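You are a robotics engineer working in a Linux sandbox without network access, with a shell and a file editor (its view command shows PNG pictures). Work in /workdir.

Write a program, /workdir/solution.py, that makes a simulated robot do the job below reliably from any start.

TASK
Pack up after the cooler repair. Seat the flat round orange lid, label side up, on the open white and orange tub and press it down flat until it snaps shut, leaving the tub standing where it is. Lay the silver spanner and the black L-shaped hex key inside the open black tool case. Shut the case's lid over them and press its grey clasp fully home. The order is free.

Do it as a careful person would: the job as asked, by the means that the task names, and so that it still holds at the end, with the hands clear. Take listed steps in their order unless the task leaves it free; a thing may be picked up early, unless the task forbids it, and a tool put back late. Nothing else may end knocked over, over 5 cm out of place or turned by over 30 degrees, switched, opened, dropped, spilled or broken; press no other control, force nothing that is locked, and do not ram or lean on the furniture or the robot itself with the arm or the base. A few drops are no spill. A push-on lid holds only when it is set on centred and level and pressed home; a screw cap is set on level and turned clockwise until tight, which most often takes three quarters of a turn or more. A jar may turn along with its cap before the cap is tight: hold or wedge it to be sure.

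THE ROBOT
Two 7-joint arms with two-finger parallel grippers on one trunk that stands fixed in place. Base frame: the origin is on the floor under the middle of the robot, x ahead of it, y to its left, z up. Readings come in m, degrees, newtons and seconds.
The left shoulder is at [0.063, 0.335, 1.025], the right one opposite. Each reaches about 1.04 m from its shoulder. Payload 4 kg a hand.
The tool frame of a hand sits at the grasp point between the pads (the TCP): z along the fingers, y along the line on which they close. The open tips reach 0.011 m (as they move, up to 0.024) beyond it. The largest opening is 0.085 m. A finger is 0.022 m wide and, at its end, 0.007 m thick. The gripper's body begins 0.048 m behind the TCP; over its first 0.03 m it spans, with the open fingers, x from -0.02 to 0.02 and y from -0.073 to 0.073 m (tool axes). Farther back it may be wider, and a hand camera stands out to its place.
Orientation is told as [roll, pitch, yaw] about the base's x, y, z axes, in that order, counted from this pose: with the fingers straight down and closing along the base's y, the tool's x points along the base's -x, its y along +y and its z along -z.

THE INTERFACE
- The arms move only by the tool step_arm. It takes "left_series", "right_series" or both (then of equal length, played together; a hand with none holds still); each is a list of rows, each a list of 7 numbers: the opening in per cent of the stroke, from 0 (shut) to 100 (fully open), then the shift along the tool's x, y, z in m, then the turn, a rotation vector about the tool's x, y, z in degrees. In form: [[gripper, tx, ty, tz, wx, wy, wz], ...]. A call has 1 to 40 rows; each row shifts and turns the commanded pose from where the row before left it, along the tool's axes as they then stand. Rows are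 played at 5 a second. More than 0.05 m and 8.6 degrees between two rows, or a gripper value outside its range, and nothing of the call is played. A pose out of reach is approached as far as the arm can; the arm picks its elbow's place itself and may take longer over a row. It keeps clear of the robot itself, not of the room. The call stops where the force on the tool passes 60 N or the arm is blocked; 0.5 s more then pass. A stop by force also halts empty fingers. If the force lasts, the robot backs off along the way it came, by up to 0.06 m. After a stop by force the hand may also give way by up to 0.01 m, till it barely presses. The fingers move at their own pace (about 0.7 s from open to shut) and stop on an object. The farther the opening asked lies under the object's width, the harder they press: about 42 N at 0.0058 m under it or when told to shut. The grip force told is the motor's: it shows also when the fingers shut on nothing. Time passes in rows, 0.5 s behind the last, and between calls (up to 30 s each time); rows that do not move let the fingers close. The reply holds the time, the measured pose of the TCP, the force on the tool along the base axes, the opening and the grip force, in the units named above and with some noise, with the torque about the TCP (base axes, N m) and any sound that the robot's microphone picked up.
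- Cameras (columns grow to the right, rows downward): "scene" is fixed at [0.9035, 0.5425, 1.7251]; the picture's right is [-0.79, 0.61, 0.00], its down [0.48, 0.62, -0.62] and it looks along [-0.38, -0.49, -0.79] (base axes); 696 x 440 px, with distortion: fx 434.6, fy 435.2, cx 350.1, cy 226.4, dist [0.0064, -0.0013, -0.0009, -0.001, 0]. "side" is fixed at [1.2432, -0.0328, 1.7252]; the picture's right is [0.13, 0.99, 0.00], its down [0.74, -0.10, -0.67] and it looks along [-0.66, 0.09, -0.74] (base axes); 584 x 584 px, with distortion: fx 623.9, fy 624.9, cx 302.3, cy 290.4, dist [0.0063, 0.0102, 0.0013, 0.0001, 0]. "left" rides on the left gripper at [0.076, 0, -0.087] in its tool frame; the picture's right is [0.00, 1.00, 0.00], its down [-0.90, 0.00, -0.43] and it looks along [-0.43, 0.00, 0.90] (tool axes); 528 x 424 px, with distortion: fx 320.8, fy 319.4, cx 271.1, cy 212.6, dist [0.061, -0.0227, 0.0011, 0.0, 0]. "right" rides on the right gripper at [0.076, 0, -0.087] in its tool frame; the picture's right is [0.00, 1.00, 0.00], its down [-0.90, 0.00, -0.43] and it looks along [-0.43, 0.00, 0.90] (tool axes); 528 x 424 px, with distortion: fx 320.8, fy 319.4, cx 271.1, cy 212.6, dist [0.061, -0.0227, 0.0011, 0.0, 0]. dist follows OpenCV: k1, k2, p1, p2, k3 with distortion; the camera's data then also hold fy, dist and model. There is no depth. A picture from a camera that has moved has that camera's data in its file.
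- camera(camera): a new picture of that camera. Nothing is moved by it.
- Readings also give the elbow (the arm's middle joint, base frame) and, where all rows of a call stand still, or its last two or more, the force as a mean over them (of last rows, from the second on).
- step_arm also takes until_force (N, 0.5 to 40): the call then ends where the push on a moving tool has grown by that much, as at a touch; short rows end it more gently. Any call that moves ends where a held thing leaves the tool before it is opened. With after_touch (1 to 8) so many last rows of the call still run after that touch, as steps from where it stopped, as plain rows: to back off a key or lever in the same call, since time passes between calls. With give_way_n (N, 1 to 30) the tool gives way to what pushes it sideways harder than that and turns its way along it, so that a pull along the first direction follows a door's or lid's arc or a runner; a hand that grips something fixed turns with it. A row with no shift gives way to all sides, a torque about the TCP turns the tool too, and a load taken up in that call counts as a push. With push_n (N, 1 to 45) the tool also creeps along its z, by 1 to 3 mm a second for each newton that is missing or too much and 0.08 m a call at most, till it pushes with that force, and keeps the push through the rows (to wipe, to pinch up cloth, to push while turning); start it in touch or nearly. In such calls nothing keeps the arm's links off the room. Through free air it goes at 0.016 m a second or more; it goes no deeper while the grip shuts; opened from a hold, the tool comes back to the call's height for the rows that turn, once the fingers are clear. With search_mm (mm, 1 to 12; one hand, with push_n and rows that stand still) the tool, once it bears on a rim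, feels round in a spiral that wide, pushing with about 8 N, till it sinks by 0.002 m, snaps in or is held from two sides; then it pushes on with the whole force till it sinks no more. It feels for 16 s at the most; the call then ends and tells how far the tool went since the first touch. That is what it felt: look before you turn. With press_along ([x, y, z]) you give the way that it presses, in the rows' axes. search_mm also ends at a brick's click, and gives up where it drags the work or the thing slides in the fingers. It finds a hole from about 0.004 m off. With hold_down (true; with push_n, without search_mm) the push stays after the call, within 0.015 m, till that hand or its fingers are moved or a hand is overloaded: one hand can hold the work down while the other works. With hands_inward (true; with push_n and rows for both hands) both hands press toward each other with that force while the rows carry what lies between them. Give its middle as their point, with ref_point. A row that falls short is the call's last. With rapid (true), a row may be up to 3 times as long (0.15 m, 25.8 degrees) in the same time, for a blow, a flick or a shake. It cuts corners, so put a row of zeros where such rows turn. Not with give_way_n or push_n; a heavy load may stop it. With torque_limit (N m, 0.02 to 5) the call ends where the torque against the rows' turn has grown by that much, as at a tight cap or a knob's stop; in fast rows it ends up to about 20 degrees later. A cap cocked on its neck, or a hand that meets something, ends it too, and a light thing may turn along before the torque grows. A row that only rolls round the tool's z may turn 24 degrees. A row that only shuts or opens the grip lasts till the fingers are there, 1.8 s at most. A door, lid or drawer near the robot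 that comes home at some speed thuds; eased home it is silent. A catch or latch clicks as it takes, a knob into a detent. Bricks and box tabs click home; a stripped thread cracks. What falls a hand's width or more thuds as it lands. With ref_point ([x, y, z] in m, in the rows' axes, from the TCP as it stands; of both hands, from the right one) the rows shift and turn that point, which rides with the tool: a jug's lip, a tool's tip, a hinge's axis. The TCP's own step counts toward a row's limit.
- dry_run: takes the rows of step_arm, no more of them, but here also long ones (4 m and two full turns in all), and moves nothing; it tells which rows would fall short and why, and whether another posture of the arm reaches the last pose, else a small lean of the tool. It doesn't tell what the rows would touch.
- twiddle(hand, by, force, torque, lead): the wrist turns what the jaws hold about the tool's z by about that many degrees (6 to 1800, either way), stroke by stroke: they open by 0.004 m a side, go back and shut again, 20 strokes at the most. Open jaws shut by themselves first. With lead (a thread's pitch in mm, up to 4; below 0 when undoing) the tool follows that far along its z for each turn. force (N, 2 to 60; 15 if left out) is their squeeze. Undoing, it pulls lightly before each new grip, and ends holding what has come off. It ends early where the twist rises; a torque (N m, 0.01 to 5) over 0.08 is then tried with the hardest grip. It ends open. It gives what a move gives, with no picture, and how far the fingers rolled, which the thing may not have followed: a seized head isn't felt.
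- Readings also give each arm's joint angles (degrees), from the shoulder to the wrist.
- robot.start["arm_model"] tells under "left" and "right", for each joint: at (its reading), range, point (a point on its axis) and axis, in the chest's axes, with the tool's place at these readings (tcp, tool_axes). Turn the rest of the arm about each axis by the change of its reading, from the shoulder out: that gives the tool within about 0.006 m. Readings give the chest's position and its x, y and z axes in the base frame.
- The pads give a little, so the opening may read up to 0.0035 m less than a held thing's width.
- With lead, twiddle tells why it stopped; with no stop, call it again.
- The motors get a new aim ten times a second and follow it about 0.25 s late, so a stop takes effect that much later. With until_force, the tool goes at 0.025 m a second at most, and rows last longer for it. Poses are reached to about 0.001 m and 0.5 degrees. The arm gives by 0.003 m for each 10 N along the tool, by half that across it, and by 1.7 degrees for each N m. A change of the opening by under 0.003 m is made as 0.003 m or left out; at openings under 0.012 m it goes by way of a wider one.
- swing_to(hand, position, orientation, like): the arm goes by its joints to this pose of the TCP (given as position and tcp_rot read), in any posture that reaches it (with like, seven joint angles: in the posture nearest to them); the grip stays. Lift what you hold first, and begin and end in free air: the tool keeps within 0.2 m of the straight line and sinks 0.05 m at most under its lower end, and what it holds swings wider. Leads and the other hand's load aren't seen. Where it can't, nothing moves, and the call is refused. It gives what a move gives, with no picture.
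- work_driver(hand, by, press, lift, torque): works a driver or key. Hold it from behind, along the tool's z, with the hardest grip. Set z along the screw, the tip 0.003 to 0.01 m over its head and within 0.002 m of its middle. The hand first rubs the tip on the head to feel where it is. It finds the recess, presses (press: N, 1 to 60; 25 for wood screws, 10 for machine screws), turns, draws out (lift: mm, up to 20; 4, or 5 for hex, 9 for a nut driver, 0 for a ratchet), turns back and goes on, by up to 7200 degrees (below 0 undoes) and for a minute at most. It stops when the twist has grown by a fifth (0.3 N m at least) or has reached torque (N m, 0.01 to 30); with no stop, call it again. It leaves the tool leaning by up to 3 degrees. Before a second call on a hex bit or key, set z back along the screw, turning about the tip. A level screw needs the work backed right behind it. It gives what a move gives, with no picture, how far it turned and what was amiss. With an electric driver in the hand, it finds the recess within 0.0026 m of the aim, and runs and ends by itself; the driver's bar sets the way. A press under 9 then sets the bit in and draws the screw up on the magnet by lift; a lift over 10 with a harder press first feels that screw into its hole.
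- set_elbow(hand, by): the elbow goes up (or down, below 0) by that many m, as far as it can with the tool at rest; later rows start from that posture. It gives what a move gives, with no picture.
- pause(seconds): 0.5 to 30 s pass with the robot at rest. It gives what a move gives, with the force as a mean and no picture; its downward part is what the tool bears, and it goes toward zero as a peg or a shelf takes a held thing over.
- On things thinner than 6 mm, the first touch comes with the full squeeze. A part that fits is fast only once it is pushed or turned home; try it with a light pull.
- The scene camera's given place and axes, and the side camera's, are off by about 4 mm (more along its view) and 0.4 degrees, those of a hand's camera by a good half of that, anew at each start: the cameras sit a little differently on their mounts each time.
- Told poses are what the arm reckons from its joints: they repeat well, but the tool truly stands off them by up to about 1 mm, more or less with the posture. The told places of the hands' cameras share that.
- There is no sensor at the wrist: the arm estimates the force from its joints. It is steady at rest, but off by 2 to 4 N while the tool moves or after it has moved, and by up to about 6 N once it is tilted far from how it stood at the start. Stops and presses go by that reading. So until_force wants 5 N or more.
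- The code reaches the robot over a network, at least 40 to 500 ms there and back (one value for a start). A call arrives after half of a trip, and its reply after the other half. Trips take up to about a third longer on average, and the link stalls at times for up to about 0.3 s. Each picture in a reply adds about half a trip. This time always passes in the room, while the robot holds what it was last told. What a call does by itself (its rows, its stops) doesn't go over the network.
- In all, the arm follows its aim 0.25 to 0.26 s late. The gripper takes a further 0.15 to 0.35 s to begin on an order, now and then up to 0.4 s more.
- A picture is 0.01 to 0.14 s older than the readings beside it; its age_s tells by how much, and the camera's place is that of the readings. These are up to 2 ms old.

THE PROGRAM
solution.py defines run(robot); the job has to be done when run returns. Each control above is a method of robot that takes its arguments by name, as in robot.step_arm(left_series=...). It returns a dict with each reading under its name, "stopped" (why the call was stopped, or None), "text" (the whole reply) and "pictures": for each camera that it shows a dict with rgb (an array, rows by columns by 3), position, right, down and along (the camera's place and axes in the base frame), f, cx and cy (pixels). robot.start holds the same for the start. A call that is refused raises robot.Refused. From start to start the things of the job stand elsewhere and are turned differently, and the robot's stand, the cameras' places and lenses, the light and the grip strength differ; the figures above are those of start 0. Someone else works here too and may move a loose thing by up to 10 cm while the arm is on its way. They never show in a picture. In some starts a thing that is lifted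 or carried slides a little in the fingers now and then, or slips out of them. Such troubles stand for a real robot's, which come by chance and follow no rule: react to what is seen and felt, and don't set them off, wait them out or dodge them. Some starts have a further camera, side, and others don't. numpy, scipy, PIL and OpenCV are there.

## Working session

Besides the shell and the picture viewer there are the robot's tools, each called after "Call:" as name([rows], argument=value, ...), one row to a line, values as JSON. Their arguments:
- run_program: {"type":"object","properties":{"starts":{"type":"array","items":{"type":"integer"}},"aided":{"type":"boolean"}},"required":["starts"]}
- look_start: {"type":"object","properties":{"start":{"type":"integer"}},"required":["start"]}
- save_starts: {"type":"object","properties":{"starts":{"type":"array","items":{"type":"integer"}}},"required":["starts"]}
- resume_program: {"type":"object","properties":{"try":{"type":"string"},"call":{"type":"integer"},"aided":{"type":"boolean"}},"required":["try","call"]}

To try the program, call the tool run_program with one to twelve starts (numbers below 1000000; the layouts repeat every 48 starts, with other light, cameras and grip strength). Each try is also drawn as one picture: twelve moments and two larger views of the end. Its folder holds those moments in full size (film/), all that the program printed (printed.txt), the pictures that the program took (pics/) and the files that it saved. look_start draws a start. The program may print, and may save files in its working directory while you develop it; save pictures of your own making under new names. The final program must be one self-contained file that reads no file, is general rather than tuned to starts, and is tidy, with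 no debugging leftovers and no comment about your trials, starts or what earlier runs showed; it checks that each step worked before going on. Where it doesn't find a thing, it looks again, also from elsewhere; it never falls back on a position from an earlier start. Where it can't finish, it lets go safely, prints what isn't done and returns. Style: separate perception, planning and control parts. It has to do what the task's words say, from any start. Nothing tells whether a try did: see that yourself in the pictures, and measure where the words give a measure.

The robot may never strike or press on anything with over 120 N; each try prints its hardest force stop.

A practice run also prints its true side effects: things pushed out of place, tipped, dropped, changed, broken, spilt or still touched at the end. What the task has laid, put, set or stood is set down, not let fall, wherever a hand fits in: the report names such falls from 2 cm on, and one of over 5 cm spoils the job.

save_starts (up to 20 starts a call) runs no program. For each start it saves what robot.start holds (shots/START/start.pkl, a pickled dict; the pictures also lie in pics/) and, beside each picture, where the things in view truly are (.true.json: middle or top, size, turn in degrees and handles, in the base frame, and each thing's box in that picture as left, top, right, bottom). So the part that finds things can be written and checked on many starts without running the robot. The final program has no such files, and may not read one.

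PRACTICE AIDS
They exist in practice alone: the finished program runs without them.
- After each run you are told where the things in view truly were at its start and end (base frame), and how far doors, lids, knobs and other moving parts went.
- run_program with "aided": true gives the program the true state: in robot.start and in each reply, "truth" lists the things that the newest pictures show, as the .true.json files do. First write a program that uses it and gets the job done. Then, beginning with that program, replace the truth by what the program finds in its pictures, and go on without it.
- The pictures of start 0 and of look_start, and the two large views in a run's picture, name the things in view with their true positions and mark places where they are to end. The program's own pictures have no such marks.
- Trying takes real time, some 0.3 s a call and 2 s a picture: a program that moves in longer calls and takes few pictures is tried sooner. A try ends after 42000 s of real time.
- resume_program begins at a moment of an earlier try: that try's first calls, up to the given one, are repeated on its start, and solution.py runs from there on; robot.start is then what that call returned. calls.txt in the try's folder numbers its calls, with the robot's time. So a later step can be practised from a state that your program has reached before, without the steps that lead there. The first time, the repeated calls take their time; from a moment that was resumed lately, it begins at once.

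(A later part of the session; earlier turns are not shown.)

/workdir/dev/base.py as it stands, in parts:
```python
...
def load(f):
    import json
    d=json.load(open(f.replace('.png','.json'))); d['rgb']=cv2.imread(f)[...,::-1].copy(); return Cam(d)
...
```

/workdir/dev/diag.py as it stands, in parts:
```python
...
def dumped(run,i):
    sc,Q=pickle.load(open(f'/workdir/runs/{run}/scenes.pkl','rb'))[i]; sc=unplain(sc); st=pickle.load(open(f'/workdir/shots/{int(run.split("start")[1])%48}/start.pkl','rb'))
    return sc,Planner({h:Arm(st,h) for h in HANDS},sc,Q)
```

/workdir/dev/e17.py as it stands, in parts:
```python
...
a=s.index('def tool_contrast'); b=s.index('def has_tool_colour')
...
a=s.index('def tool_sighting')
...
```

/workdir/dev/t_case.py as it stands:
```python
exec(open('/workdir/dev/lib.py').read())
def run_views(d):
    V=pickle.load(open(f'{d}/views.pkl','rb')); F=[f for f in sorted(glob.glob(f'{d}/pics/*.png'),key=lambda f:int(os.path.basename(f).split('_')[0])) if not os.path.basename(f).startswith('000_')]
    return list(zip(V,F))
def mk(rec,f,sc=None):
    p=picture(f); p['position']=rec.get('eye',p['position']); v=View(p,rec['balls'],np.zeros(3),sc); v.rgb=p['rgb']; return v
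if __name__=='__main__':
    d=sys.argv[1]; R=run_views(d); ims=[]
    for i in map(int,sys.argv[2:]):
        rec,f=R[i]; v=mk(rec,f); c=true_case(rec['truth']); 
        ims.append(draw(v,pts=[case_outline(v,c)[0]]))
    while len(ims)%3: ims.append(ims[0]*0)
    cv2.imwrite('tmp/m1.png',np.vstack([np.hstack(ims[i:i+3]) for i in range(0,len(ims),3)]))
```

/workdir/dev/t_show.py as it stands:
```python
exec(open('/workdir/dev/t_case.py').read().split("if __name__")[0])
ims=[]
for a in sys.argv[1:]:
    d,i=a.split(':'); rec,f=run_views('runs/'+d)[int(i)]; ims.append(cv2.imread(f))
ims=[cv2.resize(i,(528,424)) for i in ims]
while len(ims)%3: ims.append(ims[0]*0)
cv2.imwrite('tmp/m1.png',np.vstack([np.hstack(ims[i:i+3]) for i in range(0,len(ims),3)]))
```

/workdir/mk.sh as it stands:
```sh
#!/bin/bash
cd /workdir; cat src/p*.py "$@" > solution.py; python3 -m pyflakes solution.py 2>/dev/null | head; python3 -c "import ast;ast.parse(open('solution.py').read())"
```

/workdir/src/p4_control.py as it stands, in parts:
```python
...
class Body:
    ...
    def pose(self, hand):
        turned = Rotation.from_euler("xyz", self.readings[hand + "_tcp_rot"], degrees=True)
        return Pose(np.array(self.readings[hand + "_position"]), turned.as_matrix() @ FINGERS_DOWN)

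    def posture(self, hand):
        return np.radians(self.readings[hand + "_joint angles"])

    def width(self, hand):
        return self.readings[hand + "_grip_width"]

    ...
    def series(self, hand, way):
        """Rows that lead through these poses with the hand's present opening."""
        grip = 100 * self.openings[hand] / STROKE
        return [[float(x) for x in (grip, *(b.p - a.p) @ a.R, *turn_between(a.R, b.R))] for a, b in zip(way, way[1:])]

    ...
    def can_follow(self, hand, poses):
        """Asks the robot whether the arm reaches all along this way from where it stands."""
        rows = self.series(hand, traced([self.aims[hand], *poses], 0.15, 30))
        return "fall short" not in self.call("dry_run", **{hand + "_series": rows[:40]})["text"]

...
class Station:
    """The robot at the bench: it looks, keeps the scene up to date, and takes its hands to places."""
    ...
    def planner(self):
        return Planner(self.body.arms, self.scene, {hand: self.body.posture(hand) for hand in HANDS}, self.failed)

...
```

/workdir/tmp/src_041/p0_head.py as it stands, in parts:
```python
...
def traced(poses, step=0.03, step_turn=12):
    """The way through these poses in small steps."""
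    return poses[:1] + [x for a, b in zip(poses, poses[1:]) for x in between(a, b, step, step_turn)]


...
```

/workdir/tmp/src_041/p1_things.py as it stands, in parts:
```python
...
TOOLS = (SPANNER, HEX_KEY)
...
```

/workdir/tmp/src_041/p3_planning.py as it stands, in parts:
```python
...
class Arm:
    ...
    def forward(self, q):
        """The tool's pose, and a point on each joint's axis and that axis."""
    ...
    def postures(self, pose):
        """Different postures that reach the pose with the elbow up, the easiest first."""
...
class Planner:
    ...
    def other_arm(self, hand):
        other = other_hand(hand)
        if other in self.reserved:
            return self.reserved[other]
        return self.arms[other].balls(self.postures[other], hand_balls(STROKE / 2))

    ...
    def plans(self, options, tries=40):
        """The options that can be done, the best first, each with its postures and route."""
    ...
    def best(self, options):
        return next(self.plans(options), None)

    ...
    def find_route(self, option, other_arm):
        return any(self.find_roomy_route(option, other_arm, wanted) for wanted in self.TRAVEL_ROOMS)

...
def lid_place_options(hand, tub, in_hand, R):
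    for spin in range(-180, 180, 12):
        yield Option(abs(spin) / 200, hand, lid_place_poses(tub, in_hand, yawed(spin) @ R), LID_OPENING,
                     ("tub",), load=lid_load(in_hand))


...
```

```bash
cd /workdir && sed -n 375,606p src/p3*.py; echo ......; sed -n '/ways to .*lid/,$p' src/p3*.py
```

```text
    """The pose in which the lowest part of the finger tips is on the point."""
    half = np.array([FINGER_HALF_WIDTH, opening / 2 + FINGER_END])
    lowest = -half * np.clip(R[2, :2] / 0.15, -1, 1)
    tips = point - R[:, :2] @ lowest
    tips[2] = point[2] + np.abs(R[2, :2]) @ half
    return Pose(tips - tip_reach(opening) * R[:, 2], R)


def backed_off(pose, far):
    return shifted(pose, -far * pose.R[:, 2])


def fingertip_axes(planner, hand, point, leans, swivels):
    """(cost, axes) for shut fingers that come down on a point: upright and unturned costs least."""
    outward = yaw_of(point - planner.arms[hand].shoulder)
    for lean in leans:
        for swivel, spin in itertools.product(swivels if lean else (0,), (0, -60, 60, -110, 110)):
            R = tool_axes(leaning(lean, outward + swivel), heading(outward + swivel)) @ yawed(spin)
            yield lean / 50 + abs(swivel) / 400 + abs(spin) / 300, R


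def stroke_options(planner, points, touches, hands=HANDS):
    """Shut finger tips come down on the first point and go on through the others."""
    for hand in hands:
        for cost, R in fingertip_axes(planner, hand, points[0], (0, 12, 22, 31, 38), (0, -30, 30)):
            poses = [tip_on(point, R) for point in points]
            yield Option(cost, hand, [backed_off(poses[0], 0.12), *poses, shifted(poses[-1], 0.03 * UP),
                                      backed_off(poses[-1], 0.1)], touches=touches)


# ---------------------------------------------------------------- ways to stow a tool

CARRY_HEIGHT = 0.048    # just over the case's wall: a tool that slips does not fall far
OVER_LID = 0.265


def tool_opening(kind):
    return kind.grip_width + 0.019


def tool_grip_pose(tool, lean, side, off_middle):
    R = tool_axes(leaning(lean, tool.yaw), side * tool.axes[:, 0])
    return tip_on(tool.at(off_middle, 0, tool.level), R, tool.kind.grip_width)


def lifted_tool(tool, grip):
    return shifted(grip, (CARRY_HEIGHT - tool.level) * UP)


def tool_grip_options(tool, scene):
    """A flat tool is held by the whole ends of upright fingers, or by their corners: not in between.

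    At the case, it is held off its middle if that keeps the fingers clear of the walls and of what lies inside.
    """
    case, opening = scene.case, tool_opening(tool.kind)
    at_case = case.tray().distance(tool.origin) < 0.03
    in_the_way = case.walls() + [other.block() for other in scene.stowed.values()]
    (start, _), (end, _), _ = tool.kind.bars[0]
    places = [x for x in (0, -0.014, 0.014, -0.028, 0.028, -0.042, 0.042)
              if start + 0.01 < x < end - 0.007 and case.level_at(tool.at(x, 0, 0)) == tool.level] if at_case else [0]
    for off_middle, lean, side in itertools.product(places, (0, -22, 22, -28, 28, -35, 35), (1, -1)):
        grip = tool_grip_pose(tool, lean, side, off_middle)
        fingers = carried(hand_balls(opening)[:FINGER_BALLS], [grip])[0]
        room = min((block.distance(fingers[:, :3]) - fingers[:, 3]).min() for block in in_the_way)
        for hand in HANDS if room > 0.002 else ():
            yield Option(abs(lean) / 40 + 15 * abs(off_middle) + 80 * max(0.008 - room, 0), hand,
                         [backed_off(grip, 0.11), grip, lifted_tool(tool, grip)], opening,
                         ("bench", "case") if at_case else ("bench",), lean=lean, side=side, off_middle=off_middle)


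def tool_load(tool, grip):
    """Balls for the held tool, in the hand's axes."""
    centres = (tool.outline() + UP * (tool.level + 0.003) - grip.p) @ grip.R
    return np.column_stack([centres, np.full(len(centres), 0.011)])


def carrying_ways(case, a, b):
    """Corner points of ways between two poses: straight, or else round an end of the case's lid, or over it."""
    def rises(R):
        """Straight up, or back along the fingers."""
        return [(OVER_LID - CARRY_HEIGHT) * way / way[2] for way in (UP, R[:, 2])]

    yield [a.p, b.p]
    if case.lid().distance(np.linspace(a.p, b.p, 12)).min() < 0.15:
        hinge, height = Case.HINGE[0], a.p[2] - BENCH
        faces = [np.sign((pose.p - case.origin) @ case.axes[:, 0] - hinge) for pose in (a, b)]
        for side, gap in itertools.product((1, -1), (0.06, 0.09, 0.125)):
            corners = [case.at(hinge + 0.6 * gap * face, side * (Case.HALF[1] + gap), height) for face in faces]
            yield [a.p, *corners, b.p]
        starts = [a.p] + [case.at(hinge - 0.12, y, height) for y in (-0.06, 0.06)]
        for start, up, down in itertools.product(starts, rises(a.R), rises(b.R)):
            yield [a.p, start, start + up, b.p + down, b.p]


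def fall_risk(bench, corners):
    """What a slip on this way would cost: a thing that falls far may bounce off the bench."""
    points = np.linspace(corners[:-1], corners[1:], 8)
    heights = points[..., 2] - BENCH
    near_edge = np.clip(1 - bench.depth(points) / (0.04 + 0.5 * heights), 0, 1.5)
    return (0.5 + 5 * heights + 30 * near_edge ** 2).mean(0) @ np.linalg.norm(np.diff(corners, axis=0), axis=1)


def turning_along(corners, R, angle):
    """Poses at these points that turn evenly about the vertical, from R on by the angle."""
    lengths = np.cumsum(np.linalg.norm(np.diff(corners, axis=0, prepend=corners[:1]), axis=1) + 1e-6)
    return [Pose(p, yawed(angle * length / lengths[-1]) @ R) for p, length in zip(corners, lengths)]


def tool_place_options(planner, scene, hand, tool, grip, places, level, costs_of):
    """Ways to carry the lifted tool to one of the places, whose level is given, and to lay it flat there."""
    arm, other_arm = planner.arms[hand], planner.other_arm(hand)
    now = arm.forward(planner.postures[hand])[0]
    lifted = shifted(now, (lifted_tool(tool, grip).p[2] - now.p[2]) * UP)
    drawn_in = shifted(lifted, 0.07 * heading(yaw_of(arm.shoulder - now.p)))
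    holding = dict(opening=tool_opening(tool.kind), touches=("bench", "case", "case handle", "clasp"),
                   load=tool_load(tool, grip), begun=True)
    for spin in range(0, 360, 15):
        R = yawed(spin) @ grip.R
        angle = wrapped(yaw_of(R[:, 1]) - yaw_of(now.R[:, 1]))
        poses = [Pose(p, R) for p in places + yawed(spin) @ (grip.p - tool.origin) + (level - tool.level) * UP]
        stretch = arm.stretch(poses)
        outlines = places[:, None] + (tool.outline() - tool.origin) @ yawed(spin).T
        costs = costs_of(outlines, tool.yaw + spin) + 15 * np.maximum(stretch - 0.68, 0) + abs(angle) / 400
        likely = [i for i in np.argsort(costs) if np.isfinite(costs[i]) and stretch[i] < planner.LONGEST - 0.01][:60]
        if not likely:
            continue
        rooms = planner.hand_gaps(Option(0, hand, [], **holding), [poses[i] for i in likely], other_arm).min(0)
        for cost, i in sorted(zip(costs[likely] + planner.crowding(rooms), likely))[:min(2, sum(rooms > 0))]:
            over = shifted(poses[i], (CARRY_HEIGHT - level) * UP)
            for start in (lifted, drawn_in):
                for corners in carrying_ways(scene.case, start, over):
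                    way = [now, *turning_along(np.array(corners), yawed(-angle) @ R, angle)]
                    yield Option(costs[i] + fall_risk(scene.bench, np.array([now.p, *corners])), hand,
                                 [*way, poses[i], over, backed_off(over, 0.08)], laid=tool.put(places[i], spin),
                                 **holding)


def room_between(outlines, tools):
    """How far each outline is from the nearest of these tools."""
    taken = np.vstack([tool.outline() for tool in tools] + [np.zeros(3)])
    return np.linalg.norm(outlines[:, :, None] - taken, axis=-1).min((1, 2))


def room_on_bench(outlines, scene, kind):
    """How far each outline of this kind of tool is from the bench's edge and from all that is on the bench."""
    rooms = [block.distance(outlines).min(1) for block in scene.standing() + scene.clutter]
    others = [other for other in scene.tools.values() if other.kind is not kind]
    return np.min([*rooms, room_between(outlines, others), scene.bench.depth(outlines).min(1)], axis=0)


def stowing_options(planner, scene, hand, tool, grip):
    """Places on the case's floor, clear of its walls and of the tool that lies there."""
    case, stowed = scene.case, scene.stowed.values()
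    spots = np.array(list(itertools.product(np.linspace(-0.06, 0.06, 9), np.linspace(-0.09, 0.09, 13), [0])))
    places = case.at(spots)

    def costs_of(outlines, _):
        to_walls, to_tools = case.room_inside(outlines), room_between(outlines, stowed)
        costs = (30 * np.maximum(0.04 - to_walls, 0) + 20 * np.maximum(0.055 - to_tools, 0) + 2 * (to_tools < 0.032)
                 + 6 * np.maximum(0.02 - spots[:, 0], 0) + 4 * np.maximum(0.16 - scene.bench.depth(places), 0)
                 + (0 if stowed else 4 * np.maximum(0.045 - np.abs(spots[:, 1]), 0)))
        return np.where(to_walls < 0.018, np.inf, costs)

    return tool_place_options(planner, scene, hand, tool, grip, places, Case.FLOOR, costs_of)


def relay_options(planner, scene, hand, tool, grip):
    """Free places on the bench from which the hand nearer to the case can take the tool."""
    shoulder = min((arm.shoulder for arm in planner.arms.values()), key=lambda p: level_gap(p, scene.case.origin))
    places = work_area(0.0, 0.03).reshape(-1, 3)
    places = places[np.linalg.norm((places - shoulder)[:, :2], axis=1) < 0.66]
    away = (places - shoulder)[:, :2]

    def costs_of(outlines, yaw):
        room = room_on_bench(outlines, scene, tool.kind)
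        costs = (20 * np.maximum(0.06 - room, 0) + 5 * np.maximum(np.linalg.norm(away, axis=1) - 0.52, 0)
                 + np.abs(wrapped(yaw - yaw_of(away.T), 180)) / 90)
        return np.where(room < 0.03, np.inf, costs)

    return tool_place_options(planner, scene, hand, tool, grip, places, 0.0, costs_of)


def plan_tool_transfer(planner, scene, tool, placing):
    """A grip on the tool with which it can also be laid down in one of placing's ways."""
    def places(option, planner):
        return placing(planner, scene, option.hand, tool, option.poses[1])

    def reaches_places(option):
        return planner.within_reach(option) and next(places(option, planner), None) is not None

    found = []
    for grip in itertools.islice(planner.plans(filter(reaches_places, tool_grip_options(tool, scene))), 16):
        if found and (grip.cost + 0.9 > min(found)[0] or len(found) > 3 and min(found)[0] < 4):
            break
        later = planner.supposing(grip.hand, grip.postures[-1])
        place = later.best(places(grip, later))
        if place:
            found.append((grip.cost + place.cost, len(found), grip))
    return min(found)[2] if found else None


RAKE_OPENING = 0.04


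def raking_options(planner, scene, tool):
    """The open finger tips come down behind the tool and draw it sideways toward the arm."""
    for hand, far, lean in itertools.product(HANDS, (0.09, 0.06, 0.035), (20, 30, 40, 48)):
        outward = tool.axes[:, 1] * np.sign(tool.axes[:, 1] @ (tool.origin - planner.arms[hand].shoulder))
        if room_on_bench(tool.outline()[None] - far * outward, scene, tool.kind) > 0.025:
            R = tool_axes(leaning(lean, yaw_of(outward)), outward)
            behind = tool.kind.grip_width / 2 + 0.012
            down, drawn = (tip_on(tool.origin + x * outward + 0.001 * UP, R, RAKE_OPENING) for x in (behind, -far))
            above = shifted(down, 0.02 * UP)
            off = shifted(drawn, 0.012 * outward + 0.015 * UP)
            yield Option(lean / 50 + 15 * (0.09 - far), hand,
                         [backed_off(above, 0.1), above, down, drawn, off, backed_off(off, 0.1)],
                         RAKE_OPENING, ("bench",))


def sweeping_options(planner, scene, tool):
    """A finger tip passes just over the case's wall, and pushes the tool's upper end sideways."""
    case, outline = scene.case, tool.outline()
    if not scene.may_lean(tool):
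        return
    borne = max(outline[case.is_over_wall(outline, 0.002)], key=lambda point: level_gap(point, tool.origin))
    borne = on_bench(*(0.9 * borne + 0.1 * tool.origin)[:2], Case.WALL + 0.0025)
    inward = tool.axes[:, 1] * np.sign(tool.axes[:, 1] @ (case.origin - borne))
    for extra, way in ((0, inward), (1, -inward)):
        for option in stroke_options(planner, [borne - 0.03 * way, borne + 0.05 * way], ("case",)):
            option.cost += extra
            yield option

......
# ---------------------------------------------------------------- ways to put the lid on the tub

OVER_EDGE = 0.028   # the lid's middle stays this far inside the bench's edge
LID_BITE, LID_OPENING = 0.012, 0.038


def lid_grip_pose(bench, lid, yaw, roll):
    """Level fingers, one over the other, on the rim that juts over the bench's edge."""
    z = heading(bench.yaw + yaw)
    tips = lid - (LID_RADIUS - LID_BITE) * heading(bench.yaw + np.clip(yaw, -27, 27))
    tips[2] = BENCH + 0.0058
    return Pose(tips - tip_reach(LID_HEIGHT) * z, np.column_stack([np.cross(roll * UP, z), roll * UP, z]))


def rolling_over(pose):
    """The hand turns half round its fingers, with its camera going over the top."""
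    return [Pose(pose.p, pose.R @ yawed(angle * np.sign(pose.R[2, 1]))) for angle in (90, 180)]


def lid_grip_options(bench, lid, upturned):
    inward = bench.axes[:, 0]
    for hand, yaw, roll in itertools.product(HANDS, (0, *range(15, 76, 10), *range(-15, -76, -10)), (1, -1)):
        grip = lid_grip_pose(bench, lid, yaw, roll)
        lifted = [shifted(grip, up * UP + far * inward) for up, far in ((0.024, 0), (0.06, 0.02), (0.095, 0.05))]
        if upturned:
            lifted += rolling_over(lifted[-1])
        yield Option((max(abs(yaw) - 35, 0) / 25) ** 2, hand, [backed_off(grip, 0.05), grip, *lifted],
                     LID_OPENING, ("bench",), ("lid",))


def label_in_hand(lid, upturned, grip):
    """The middle of the lid's label in the axes of the hand that grips it."""
    return np.array([*(lid - grip.p)[:2], LID_HEIGHT / 2 * (-1 if upturned else 1)]) @ grip.R


def lid_load(in_hand):
    """Balls for the lid, whose label's middle is at in_hand in the tool's axes."""
    angles = np.arange(0, 360, 30)
    centres = in_hand * (1, 0, 1) + 0.051 * np.column_stack([cos(angles), 0 * angles, sin(angles)])
    return np.column_stack([centres, np.full(len(centres), 0.009)])


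def lid_place_poses(tub, in_hand, R):
    """The lid is laid on the rim as near the middle as the lower finger lets it, then pushed on."""
    z, tip = R[:, 2], tip_reach(LID_HEIGHT)
    aside = np.clip(abs(in_hand[0]) - FINGER_HALF_WIDTH, 0, TUB_RADIUS)
    short = np.sqrt((TUB_RADIUS + 0.005) ** 2 - aside ** 2) - (in_hand[2] - tip)
    laid = Pose(tub - short * z - R @ (in_hand * (1, 0, 1)) + (LID_HEIGHT / 2 + 0.0007) * UP, R)
    pushed = Pose(tub - (LID_RADIUS - 0.002 + tip_reach(0)) * z + 0.003 * UP, R)
    before = shifted(pushed, -(short + 0.018) * z - 0.006 * UP)     # the tipped lid's near edge rises as it goes
    above = shifted(laid, 0.025 * UP)
    return [shifted(above, 0.045 * UP - 0.125 * z), above, laid, backed_off(laid, 0.035), before, pushed,
            shifted(before, 0.04 * UP - 0.05 * z)]


def lid_place_options(hand, tub, in_hand, R):
    for spin in range(-180, 180, 12):
        yield Option(abs(spin) / 200, hand, lid_place_poses(tub, in_hand, yawed(spin) @ R), LID_OPENING,
                     ("tub",), load=lid_load(in_hand))


def plan_watching(planner, placing, tub, avoid=()):
    """A place for the other hand's camera that sees the tub and the lid that is brought to it."""
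    watcher = other_hand(placing.hand)
    options = viewing_options(planner.supposing(placing.hand, placing.postures[0]), tub, [watcher], avoid)
    return planner.reserving(placing).best(options)


def plan_lid_grip(planner, scene, lid):
    """A grip on the lid, as it juts over the edge at this place, from which it can be taken to the tub."""
    found = []
    for grip in itertools.islice(planner.plans(lid_grip_options(scene.bench, lid, scene.lid_upturned)), 6):
        if found and grip.cost + 0.5 > min(found)[0]:
            break
        later = planner.supposing(grip.hand, grip.postures[-1]).with_blocks({"lid": None})
        in_hand = label_in_hand(lid, scene.lid_upturned, grip.poses[1])
        place = later.best(lid_place_options(grip.hand, scene.tub, in_hand, grip.poses[-1].R))
        if place:
            found.append((grip.cost + place.cost + (place.route is not None), len(found), grip))
    if not found:
        return None
    total, _, grip = min(found)
    grip.cost = total
    return grip


def plan_lid_slide(planner, scene):
    """The place on the bench's edge to which the lid can be slid, and from which it can be taken."""
    bench, lid = scene.bench, scene.lid
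    in_the_way = scene.standing(but=("lid",)) + scene.clutter
    nearest = lid - (bench.depth(lid) - OVER_EDGE) * bench.axes[:, 0]
    found = []
    for aside in (0, 0.04, -0.04, 0.08, -0.08, 0.13, -0.13, 0.18, -0.18):
        goal = nearest + aside * bench.axes[:, 1]
        if found and min(found)[0] < 1.6 + 4 * abs(aside):
            break
        rooms = np.min([block.distance(np.linspace(lid, goal, 12)) for block in in_the_way], axis=0)
        if bench.holds(goal + 0.07 * bench.axes[:, 1]) and rooms.min() > min(LID_RADIUS + 0.004, rooms[0] - 0.002):
            grip = plan_lid_grip(planner, scene, goal)
            if grip:
                found.append((grip.cost + 4 * abs(aside), tuple(goal)))
    return np.array(min(found)[1]) if found else None
```

```bash
cd /workdir && ls dev; cat dev/x_far.py; cat dev/diag.py | head -40; grep -h "refused" runs/*/printed.txt | cut -c1-260 | sort | uniq -c | sort -rn | head
```

```text
base.py
diag.py
e1.py
e12.py
e13.py
e14.py
e15.py
e16.py
e17.py
e18.py
e19.py
e2.py
e3.py
e4.py
e5.py
e6.py
e7.py
e8.py
ed.py
j1.py
j2.py
j3.py
j4.py
lay.py
lib.py
mk_caseset.py
mk_incase.py
mk_lidset.py
mk_toolset.py
sum.py
t_cal.py
t_carry.py
t_case.py
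t_case2.py
t_clasp.py
t_cool.py
t_crop.py
t_ev.py
t_feat.py
t_fit.py
t_fit2.py
t_fixed.py
t_flap.py
t_flip.py
t_fp.py
t_hand.py
t_incase.py
t_lay.py
t_lean.py
t_lid.py
t_lidfeat.py
t_mount.py
t_mount2.py
t_mount3.py
t_open.py
t_over.py
t_plan.py
t_press.py
t_px.py
t_round.py
t_show.py
t_show_in.py
t_stray.py
t_survey.py
t_tools.py
t_tools2.py
t_tools3.py
t_tri.py
t_wedge.py
t_why.py
trace.py
x_clasp.py
x_drop.py
x_far.py
x_flip.py
x_stiff.py


def run(robot):
    global stroke_options
    robot.start.setdefault('pictures',{})
    station=Station(robot); body=station.body; scene=station.scene; station.survey()
    slide_lid(station); lay_lid(station)
    def stroke_options(planner, points, touches):
        for cost,R in fingertip_axes(planner,'right',points[0],(31,38,45,52,60),(0,)):
            p=tip_on(points[0],R); yield Option(cost,'right',[backed_off(p,0.12),p,shifted(p,0.03*UP),backed_off(p,0.1)],touches=touches)
    print('r',level_gap(scene.lid,body.arms['right'].shoulder),body.arms['right'].firmest_push(scene.lid))
    press_lid(station); station.park()
exec(open('/workdir/dev/lib.py').read())
from collections import Counter
def setup(n):
    st,sc=true_scene(n); arms={h:Arm(st,h) for h in HANDS}; Q={h:arms[h].postures(survey_pose(y,0.42))[0] for h,y in(('left',0.42),('right',-0.42))}
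    return sc,arms,Q
def worst(P,o):
    balls,touching=loaded_hand(o.opening,o.load); B=carried(balls,traced(o.poses)); res=[]
    for name,block in P.blocks.items():
        if name in o.ignores: continue
        d=block.distance(B[...,:3])-B[...,3]-block.margin
        if name in o.touches: d[:,:touching]=9
        i=np.unravel_index(d.argmin(),d.shape); res.append((d.min(),name,f'{i[0]}/{len(d)}',tuple(balls[i[1]].round(3).tolist())))
    oa=P.other_arm(o.hand); f=B.reshape(-1,4); res.append(((cdist(f[:,:3],oa[:,:3])-f[:,3:]-oa[:,3]).min()-0.015,'other arm','',''))
    return min(res)
def why(P,opts,show=3,maxn=30):
    C=Counter(); near=[]; ok=[]; sm=9
    for o in opts:
        s=P.arms[o.hand].stretch(o.poses); sm=min(sm,s.max())
        if s.max()>P.LONGEST: C['far']+=1; continue
        if s.min()<P.SHORTEST: C['near']+=1; continue
        w=worst(P,o)
        if w[0]<=0: C[w[1]]+=1; near.append((round(w[0],4),*w[1:],o.hand,{k:v for k,v in vars(o).items() if k in('leans','lean','side','way') and k!='way' or k=='way' and len(v)==2})); continue
        ok.append(o)
    ok.sort(key=lambda o:o.cost)
    for o in ok[:maxn]:
        oa=P.other_arm(o.hand)
        if not P.find_postures(o,oa): C['postures']+=1
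        elif o.route is not None and not P.find_route(o,oa): C['route']+=1
        else: C['OK']+=1
    print('  ',dict(C),'least stretch %.3f'%sm)
    if not C['OK']:
        for x in sorted(near,key=lambda x:-x[0])[:show]: print('     ',x)
    return ok
def unplain(x):
    if isinstance(x,tuple) and x[0]=='obj': o=object.__new__(globals()[x[1]]); vars(o).update(unplain(x[2])); return o
    if isinstance(x,tuple) and x[0]=='kind': return {k.name:k for k in TOOLS}[x[1]]
    if isinstance(x,tuple) and x[0]=='dict': return {unplain(k):unplain(v) for k,v in x[1]}
    if isinstance(x,list): return [unplain(v) for v in x]
    return x
def dumped(run,i):
      1 setback: swing_to was refused: it found no way there; nothing moved
      1 setback: a swing of the right arm was refused: it found no way there; nothing moved
```

```bash
cd /workdir && tail -5 dev/diag.py; cat dev/x_flip.py; cat > tmp/d4.py <<'E'
exec(open('/workdir/dev/diag.py').read())
np.set_printoptions(linewidth=200,precision=3,suppress=True)
sc,arms,Q=dumped('043_start29',5)[:3]
print({h:np.degrees(q).round(0) for h,q in Q.items()}); a=arms['left']; print(np.degrees(a.low),np.degrees(a.high)); print(a.forward(Q['left'])[0]); print(sc.tub,sc.lid,sc.lid_upturned,sc.bench.origin)
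E
python3 tmp/d4.py
```

```text
    if isinstance(x,list): return [unplain(v) for v in x]
    return x
def dumped(run,i):
    sc,Q=pickle.load(open(f'/workdir/runs/{run}/scenes.pkl','rb'))[i]; sc=unplain(sc); st=pickle.load(open(f'/workdir/shots/{int(run.split("start")[1])%48}/start.pkl','rb'))
    return sc,Planner({h:Arm(st,h) for h in HANDS},sc,Q)


# ---- experiment: lay the lid upside down, then recover
def run(robot):
    station=Station(robot); body=station.body; scene=station.scene; station.survey()
    slide_lid(station); scene.lid_upturned=True
    plan,in_hand=take_lid(station); R=plan.poses[-1].R; hand=plan.hand
    body.move(hand,[Pose(p.p,R) for p in plan.poses[4:0:-1]],body.SLOW); body.grip(hand,LID_OPENING)
    body.move(hand,[Pose(plan.poses[0].p,R)],body.SLOW); station.at_work.clear()
    body.grip(hand,0); push=Pose(plan.poses[1].p+0.04*R[:,2]+0.003*UP,R); body.move(hand,[Pose(plan.poses[0].p+0.001*UP,R)],body.SLOW); body.follow(hand,[Pose(plan.poses[1].p+0.002*UP,R)],0.004); body.move(hand,[Pose(plan.poses[0].p,R)],body.SLOW)
    print('->',carry_out(station,seal_tub))Traceback (most recent call last):
  File "/workdir/tmp/d4.py", line 3, in <module>
    sc,arms,Q=dumped('043_start29',5)[:3]
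    ^^^^^^^^^
ValueError: not enough values to unpack (expected 3, got 2)
```

```bash
cd /workdir && cat > tmp/d4.py <<'E'
exec(open('/workdir/dev/diag.py').read())
np.set_printoptions(linewidth=200,precision=3,suppress=True)
sc,P=dumped('043_start29',5); Q=P.postures; arms=P.arms
print({h:np.degrees(q).round(0) for h,q in Q.items()}); a=arms['left']; print(np.degrees(a.low),np.degrees(a.high)); now=a.forward(Q['left'])[0]; print(now); print(sc.tub,sc.lid,sc.lid_upturned,sc.bench.origin)
in_hand=(np.array([0.3,0.422,1.185])-now.p)@now.R; print(in_hand)
for i,p in enumerate(itertools.islice(P.plans(lid_place_options('left',sc.tub,in_hand,now.R)),3)):
    print(p.cost,p.poses[0].p,p.poses[0].R[:,2],p.route and np.degrees(p.route).round(0), np.degrees(p.postures[0]).round(0))
E
python3 tmp/d4.py
```

```text
{'left': array([-138.,   76., -105.,  114.,  -16.,   66.,  172.]), 'right': array([  5., -15.,  13.,  77.,  -3.,  75.,   8.])}
[-175. -126. -175.    2. -175. -117. -175.] [175. 126. 175. 145. 175. 117. 175.]
Pose(p=array([0.26 , 0.48 , 1.181]), R=array([[-0.708,  0.005,  0.706],
       [-0.706, -0.   , -0.708],
       [-0.003, -1.   ,  0.003]]))
[0.515 0.428 0.969] None True [0.283 0.65  0.88 ]
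[ 0.013 -0.004  0.07 ]
0.7735378067075547 [0.376 0.585 1.044] [ 0.706 -0.708  0.003] [[-141.   79. -104.  100.  -12.   84.  169.]
 [ -91.   50.  -19.   98.  -55.   97. -125.]] [ -91.   50.  -19.   98.  -55.   97. -125.]
0.8049699981384404 [0.346 0.553 1.044] [ 0.838 -0.546  0.003] [[-138.   68. -113.  106.  -23.   69.  165.]
 [ -88.   42.   -2.  117.  -62.   99. -109.]] [ -88.   42.   -2.  117.  -62.   99. -109.]
1.3474230151735855 [0.373 0.274 1.044] [0.63  0.776 0.003] [[-138.   32.  -53.   94.  -16.   66.  172.]
 [-138.   10.  -26.   84.  -16.   66.  172.]
 [-138.  -11.    0.   74.  -16.   66.  172.]
 [ -90.   -3.   -4.   88.    4.   77.  112.]
 [ -42.    6.   -9.  101.   25.   88.   53.]
 [  54.   24.  -18.  127.   65.  111.  -66.]
 [  57.   40.  -15.  130.   62.  104.  -86.]] [ 57.  40. -15. 130.  62. 104. -86.]
```

```bash
cd /workdir && python3 - <<'E'
import pickle
d=pickle.load(open('runs/043_start29/scenes.pkl','rb'))[5][0]
open('tmp/x_scene29.py','w').write('\nimport base64 as _b64\n_SC=%r\n'%__import__('base64').b64encode(pickle.dumps(d)))
E
cat > dev/x_unplain.py <<'E'

def unplain(x):
    if isinstance(x,tuple) and x[0]=='obj': o=object.__new__(globals()[x[1]]); vars(o).update(unplain(x[2])); return o
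    if isinstance(x,tuple) and x[0]=='kind': return {k.name:k for k in TOOLS}[x[1]]
    if isinstance(x,tuple) and x[0]=='dict': return {unplain(k):unplain(v) for k,v in x[1]}
    if isinstance(x,list): return [unplain(v) for v in x]
    return x
E
cat > dev/x_swing.py <<'E'

def run(robot):
    np.set_printoptions(linewidth=200,precision=3,suppress=True)
    robot.start.setdefault('pictures',{})
    station=Station(robot); body=station.body; scene=station.scene=unplain(_pickle.loads(_b64.b64decode(_SC)))
    body.openings['left']=0; now=body.pose('left'); arm=body.arms['left']
    in_hand=(np.array([0.342,0.379,0.985])-now.p)@now.R
    print(np.degrees(body.posture('left')).round(0),in_hand)
    plan=station.planner().best(lid_place_options('left',scene.tub,in_hand,now.R))
    print(plan.cost,plan.poses[0].p,plan.route and np.degrees(plan.route).round(0))
    def swing(q,depth=0):
        try:
            body.swing('left',arm.forward(q)[0],q); print('ok',depth,np.degrees(body.posture('left')).round(0),body.pose('left').p,body.width('left'))
        except Setback as s:
            print('no',depth,np.degrees(q).round(0),s)
            if depth>2: raise
            swing((q+body.posture('left'))/2,depth+1); swing(q,depth+1)
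    for q in plan.route or []: swing(q)
E
./mk.sh dev/trace.py tmp/x_scene29.py dev/x_unplain.py dev/x_swing.py
```

```text
(no output)
```

Call:
resume_program(try="043_start29", call=325, aided=true)

```text
start 29: the program ran to its end; ended at 673 s after 0 calls; force stops 0; side effects: filler/cap is still touched; picture: runs/044_start29/film.png
truly, at the start (base frame, m): hand cleaner tub middle [0.513, 0.427, 0.925], turned -102.0 degrees; spanner middle [0.589, -0.489, 0.883], turned 116.0 degrees; tool case top [0.517, 0.074, 0.884], turned -51.0 degrees; hex key middle [0.424, -0.154, 0.882], turned 13.0 degrees; tool case lid middle [0.45, 0.157, 1.01], turned to 92.1 degrees (shut 0.0, open 105.0); tool case clasp middle [0.591, -0.018, 0.889], turned to 75.0 degrees (shut 0.0, open 75.0); lid middle [0.37, 0.32, 0.885], turned -90.0 degrees; tool case middle [0.505, 0.06, 0.893], turned -51.0 degrees
truly, at the end (base frame, m): hand cleaner tub middle [0.513, 0.427, 0.925], turned -102.0 degrees; spanner middle [0.522, 0.051, 0.887], turned 62.0 degrees; tool case top [0.519, 0.067, 0.884], turned -51.0 degrees; hex key middle [0.57, 0.069, 0.886], turned 42.0 degrees; tool case lid middle [0.519, 0.067, 0.91], turned to -0.0 degrees (shut 0.0, open 105.0); tool case clasp middle [0.588, -0.018, 0.905], turned to 0.0 degrees (shut 0.0, open 75.0); lid middle [0.342, 0.379, 0.98], turned 104.0 degrees; tool case middle [0.507, 0.054, 0.893], turned -51.0 degrees
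truly, parts that move: tool case lid turns from 0 (shut) to 105 (open) degrees: 92.1 at the start, -0 to 105 on the way, -0 at the end; tool case clasp turns from 0 (shut) to 75 (open) degrees: 75 at the start, -0 to 75 on the way, 0 at the end; cooler latch turns from 0 (shut) to 90 (open) degrees: -0 at the start, -0 to -0 on the way, -0 at the end; cooler lid turns from 0 (shut) to 100 (open) degrees: -0 at the start, -0 to -0 on the way, -0 at the end; plain end carrying handle turns from 0 (shut) to 168 (open) degrees: -0 at the start, -0 to -0 on the way, -0 at the end
[-132.  108.  -93.  128.   23.   53.  163.] [ 0.013 -0.005  0.07 ]
0.7334592393535524 [0.346 0.553 1.044] None
```

```bash
cd /workdir && cat > dev/x_swing.py <<'E'

def run(robot):
    np.set_printoptions(linewidth=200,precision=3,suppress=True)
    robot.start.setdefault('pictures',{})
    station=Station(robot); body=station.body; scene=station.scene=unplain(_pickle.loads(_b64.b64decode(_SC)))
    body.openings['left']=0; now=body.pose('left'); arm=body.arms['left']
    in_hand=(np.array([0.342,0.379,0.985])-now.p)@now.R
    plan=station.planner().best(lid_place_options('left',scene.tub,in_hand,now.R))
    print(plan.cost,plan.poses[0].p,np.degrees(plan.postures[0]).round(0),np.degrees(plan.postures[-1]).round(0))
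    for poses in (plan.poses,plan.poses[:1]):
        rows = body.series('left', traced([body.aims['left'], *poses], 0.15, 30)); print(len(rows),robot.dry_run(left_series=rows)['text'][:700])
    planner=station.planner(); planner.find_route(plan,planner.other_arm('left')); print(np.degrees(plan.route).round(0))
    def swing(q,depth=0):
        try:
            body.swing('left',arm.forward(q)[0],q); print('ok',depth,np.degrees(body.posture('left')).round(0),body.pose('left').p,body.width('left'))
        except Setback as s:
            print('no',depth,np.degrees(q).round(0),s)
            if depth>2: raise
            swing((q+body.posture('left'))/2,depth+1); swing(q,depth+1)
    for q in plan.route or []: swing(q)
    print(body.can_follow('left',plan.poses))
E
./mk.sh dev/trace.py tmp/x_scene29.py dev/x_unplain.py dev/x_swing.py
```

```text
(no output)
```

Call:
resume_program(try="043_start29", call=325, aided=true)

```text
start 29: the program ran to its end; ended at 676 s after 4 calls; force stops 0; side effects: filler/cap is still touched; picture: runs/045_start29/film.png
truly, at the start (base frame, m): hand cleaner tub middle [0.513, 0.427, 0.925], turned -102.0 degrees; spanner middle [0.589, -0.489, 0.883], turned 116.0 degrees; tool case top [0.517, 0.074, 0.884], turned -51.0 degrees; hex key middle [0.424, -0.154, 0.882], turned 13.0 degrees; tool case lid middle [0.45, 0.157, 1.01], turned to 92.1 degrees (shut 0.0, open 105.0); tool case clasp middle [0.591, -0.018, 0.889], turned to 75.0 degrees (shut 0.0, open 75.0); lid middle [0.37, 0.32, 0.885], turned -90.0 degrees; tool case middle [0.505, 0.06, 0.893], turned -51.0 degrees
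truly, at the end (base frame, m): hand cleaner tub middle [0.513, 0.427, 0.925], turned -102.0 degrees; tool case top [0.519, 0.067, 0.884], turned -51.0 degrees; tool case lid middle [0.519, 0.067, 0.91], turned to -0.0 degrees (shut 0.0, open 105.0); tool case clasp middle [0.588, -0.018, 0.905], turned to 0.0 degrees (shut 0.0, open 75.0); lid middle [0.398, 0.505, 1.044], turned 116.0 degrees
truly, parts that move: tool case lid turns from 0 (shut) to 105 (open) degrees: 92.1 at the start, -0 to 92.1 on the way, -0 at the end; tool case clasp turns from 0 (shut) to 75 (open) degrees: 75 at the start, 0 to 75 on the way, 0 at the end
0.7334592393535524 [0.346 0.553 1.044] [-128.  101. -102.  116.   18.   49.  160.] [-125.  104.  -96.  122.   23.   40.  161.]
7 every row is in reach
1 every row is in reach
[[-128.  101. -102.  116.   18.   49.  160.]]
ok 0 [-129.   94.  -96.  115.    8.   48.  171.] [0.346 0.554 1.044] 0.0096
True
```

```bash
cd /workdir && cat > dev/x_swing.py <<'E'

def run(robot):
    np.set_printoptions(linewidth=200,precision=3,suppress=True)
    robot.start.setdefault('pictures',{})
    station=Station(robot); body=station.body; scene=station.scene=unplain(_pickle.loads(_b64.b64decode(_SC)))
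    body.openings['left']=0; now=body.pose('left'); arm=body.arms['left']
    in_hand=np.array([0.013,-0.005,0.07]); pick=None
    for plan in itertools.islice(station.planner().plans(lid_place_options('left',scene.tub,in_hand,now.R)),7):
        first=plan.route and arm.forward(plan.route[0])[0].p
        print(round(plan.cost,2),plan.poses[0].p,plan.route and (len(plan.route),first,np.degrees(plan.route[-1]).round(0)))
        if plan.route and not pick and abs(first[2]-1.18)<0.01: pick=plan
    def swing(q,depth=0):
        try:
            body.swing('left',arm.forward(q)[0],q); print('ok',depth,np.degrees(body.posture('left')).round(0),body.pose('left').p,body.width('left'))
        except Setback as s:
            print('no',depth,np.degrees(q).round(0),arm.forward(q)[0].p,s)
            if depth>2: raise
            swing((q+body.posture('left'))/2,depth+1); swing(q,depth+1)
    for q in pick.route: swing(q)
E
./mk.sh dev/trace.py tmp/x_scene29.py dev/x_unplain.py dev/x_swing.py
```

```text
(no output)
```

Call:
resume_program(try="043_start29", call=325, aided=true)

```text
start 29: the program ran to its end; ended at 701 s after 8 calls; force stops 0; side effects: filler/cap is still touched; picture: runs/046_start29/film.png
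truly, at the start (base frame, m): hand cleaner tub middle [0.513, 0.427, 0.925], turned -102.0 degrees; spanner middle [0.589, -0.489, 0.883], turned 116.0 degrees; tool case top [0.517, 0.074, 0.884], turned -51.0 degrees; hex key middle [0.424, -0.154, 0.882], turned 13.0 degrees; tool case lid middle [0.45, 0.157, 1.01], turned to 92.1 degrees (shut 0.0, open 105.0); tool case clasp middle [0.591, -0.018, 0.889], turned to 75.0 degrees (shut 0.0, open 75.0); lid middle [0.37, 0.32, 0.885], turned -90.0 degrees; tool case middle [0.505, 0.06, 0.893], turned -51.0 degrees
truly, at the end (base frame, m): hand cleaner tub middle [0.513, 0.427, 0.925], turned -102.0 degrees; tool case top [0.519, 0.067, 0.884], turned -51.0 degrees; tool case lid middle [0.519, 0.067, 0.91], turned to -0.0 degrees (shut 0.0, open 105.0); tool case clasp middle [0.588, -0.018, 0.905], turned to 0.0 degrees (shut 0.0, open 75.0); lid middle [0.418, 0.528, 1.04], turned 104.0 degrees
truly, parts that move: tool case lid turns from 0 (shut) to 105 (open) degrees: 92.1 at the start, -0 to 92.1 on the way, -0 at the end; tool case clasp turns from 0 (shut) to 75 (open) degrees: 75 at the start, 0 to 75 on the way, 0 at the end
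0.73 [0.347 0.554 1.044] None
0.76 [0.376 0.586 1.044] (4, array([0.259, 0.48 , 1.18 ]), array([ -91.,   50.,  -19.,   98.,  -55.,   97., -125.]))
1.15 [0.324 0.516 1.044] None
ok 0 [-138.   76. -105.  115.  -16.   65.  172.] [0.26  0.479 1.18 ] 0.0096
no 0 [-112.   64.  -70.  105.  -30.   83.    7.] [0.324 0.478 1.113] swing_to was refused: it found no way there; nothing moved
ok 1 [-125.   70.  -88.  110.  -23.   74.   90.] [0.294 0.477 1.144] 0.0096
ok 1 [-112.   63.  -68.  105.  -31.   84.    9.] [0.324 0.478 1.113] 0.0096
no 0 [ -92.   40.  -21.   95.  -60.  104. -137.] [0.376 0.586 1.144] swing_to was refused: it found no way there; nothing moved
ok 1 [-101.   50.  -42.  100.  -46.   95.  -62.] [0.357 0.525 1.111] 0.0096
ok 1 [ -92.   40.  -22.   96.  -60.  103. -136.] [0.376 0.586 1.144] 0.0096
ok 0 [ -89.   50.  -17.   98.  -56.   98. -124.] [0.376 0.585 1.044] 0.0096
```

```bash
cd /workdir && sed -n 8,75p runs/043_start32/trace.txt | cut -c1-200 | grep -v "find_lid\|find_tub\|has_left\|move<travel"; python3 dev/t_show.py $(grep "VIEW.*pick_tool" runs/043_start32/trace.txt | head -6 | awk '{print "043_start32:"$3}')
```

```text
      find_bench [0.4298 0.6462] 0.1  0.4s
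      find_cooler [ 1.0351 -0.2831] 16.5  0.2s
      find_case [0.768  0.0949] -2.7 93.25 1.9s
      find_tool [ 0.484  -0.1497] 161.2 0.0 0.6s
      find_tool [ 0.6828 -0.1975] -39.8 0.0 1.2s
      find_clutter [<<run_path>.Block object at 0x7f8961cbe4a0>, <<run_path>.Block object at 0x7f89 0.0s
      plan_tool_transfer left 0.82 {'lean': -28, 'side': -1, 'off_middle': 0} 5.8s
11 VIEW 5 left pick_tool<transfer_tool<stow_t 
      find_tool [ 0.4965 -0.1572] 158.2 0.0 0.1s
      find_tool_again [ 0.4965 -0.1572] 158.2 0.0 0.1s
12 44 grip<pick_tool<transfer_tool l [0.4333, -0.1323, 1.0041] F [-0.4, 1.0, 0.9] w 0.0304   
13 45 move<pick_tool<transfer_tool l [0.4862, -0.1537, 0.9247] F [0.0, 2.7, 2.6] w 0.0304    | spanner [[0.53 -0.183 0.883] -20.0 1] | ler latch [[0.854 -0.338 0.944] -0.0]
14 48 feel<pick_tool<transfer_tool l [0.4934, -0.1576, 0.9091] F [-1.9, 2.4, 5.9] w 0.0304    | spanner [[0.551 -0.199 0.883] -20.0 1]
15 49 pick_tool<transfer_tool<stow_tool l [0.4939, -0.159, 0.9083] F [-0.8, 1.3, 9.0] w 0.0312   
16 50 grip<pick_tool<transfer_tool l [0.4936, -0.1592, 0.9092] F [-2.0, 1.0, 12.8] w 0.0024    | spanner [[0.555 -0.192 0.883] -23.0 1]
      SETBACK 0 the spanner is not in the fingers
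17 52 grip<withdraw<_traced_withdraw l [0.4934, -0.159, 0.9095] F [-1.6, 1.3, 3.2] w 0.018    | spanner [[0.554 -0.194 0.883] -22.0 1]
18 54 ease_off<withdraw<_traced_withdraw l [0.479, -0.1508, 0.9332] F [0.9, 0.0, 0.0] w 0.018    | spanner [[0.551 -0.192 0.883] -22.0 1]
19 56 move<withdraw<_traced_withdraw l [0.4338, -0.1326, 1.0048] F [-1.2, -0.5, -0.3] w 0.018   
20 59 grip<travel<go l [0.4339, -0.1326, 1.0048] F [-1.4, -0.5, -0.5] w 0.0852   
23 VIEW 6 left glance<carry_out 
24 VIEW 7 right glance<carry_out 
      find_case [0.7695 0.0949] -2.8 93.25 1.0s
      find_tool [ 0.5695 -0.2037] 155.2 0.0 0.4s
      find_tool [ 0.6828 -0.1975] -39.8 0.0 0.7s
      plan_tool_transfer left 0.78 {'lean': -28, 'side': -1, 'off_middle': 0} 3.9s
28 VIEW 10 left pick_tool<transfer_tool<stow_t 
      find_tool [ 0.5473 -0.1955] 158.5 0.0 0.1s
      find_tool_again None 0.1s
      SETBACK 1 the spanner is not where it was
30 VIEW 11 left glance<carry_out 
31 VIEW 12 right glance<carry_out 
      find_case [0.7695 0.0949] -2.8 93.25 1.0s
      find_tool [ 0.5693 -0.204 ] 154.8 0.0 0.3s
      find_tool [ 0.6825 -0.1975] -40.0 0.0 0.7s
      plan_tool_transfer left 1.39 {'lean': -28, 'side': -1, 'off_middle': 0} 4.7s
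36 VIEW 15 left pick_tool<transfer_tool<stow_t 
      find_tool [ 0.5453 -0.194 ] 159.0 0.0 0.1s
      find_tool_again None 0.1s
      SETBACK 2 the spanner is not where it was
38 VIEW 16 left glance<carry_out 
39 VIEW 17 right glance<carry_out 
      find_case [0.77   0.0954] -2.8 94.0 0.9s
      find_tool [ 0.5675 -0.201 ] 152.2 0.0 0.3s
      find_tool [ 0.6825 -0.1975] -40.0 0.0 0.7s
```

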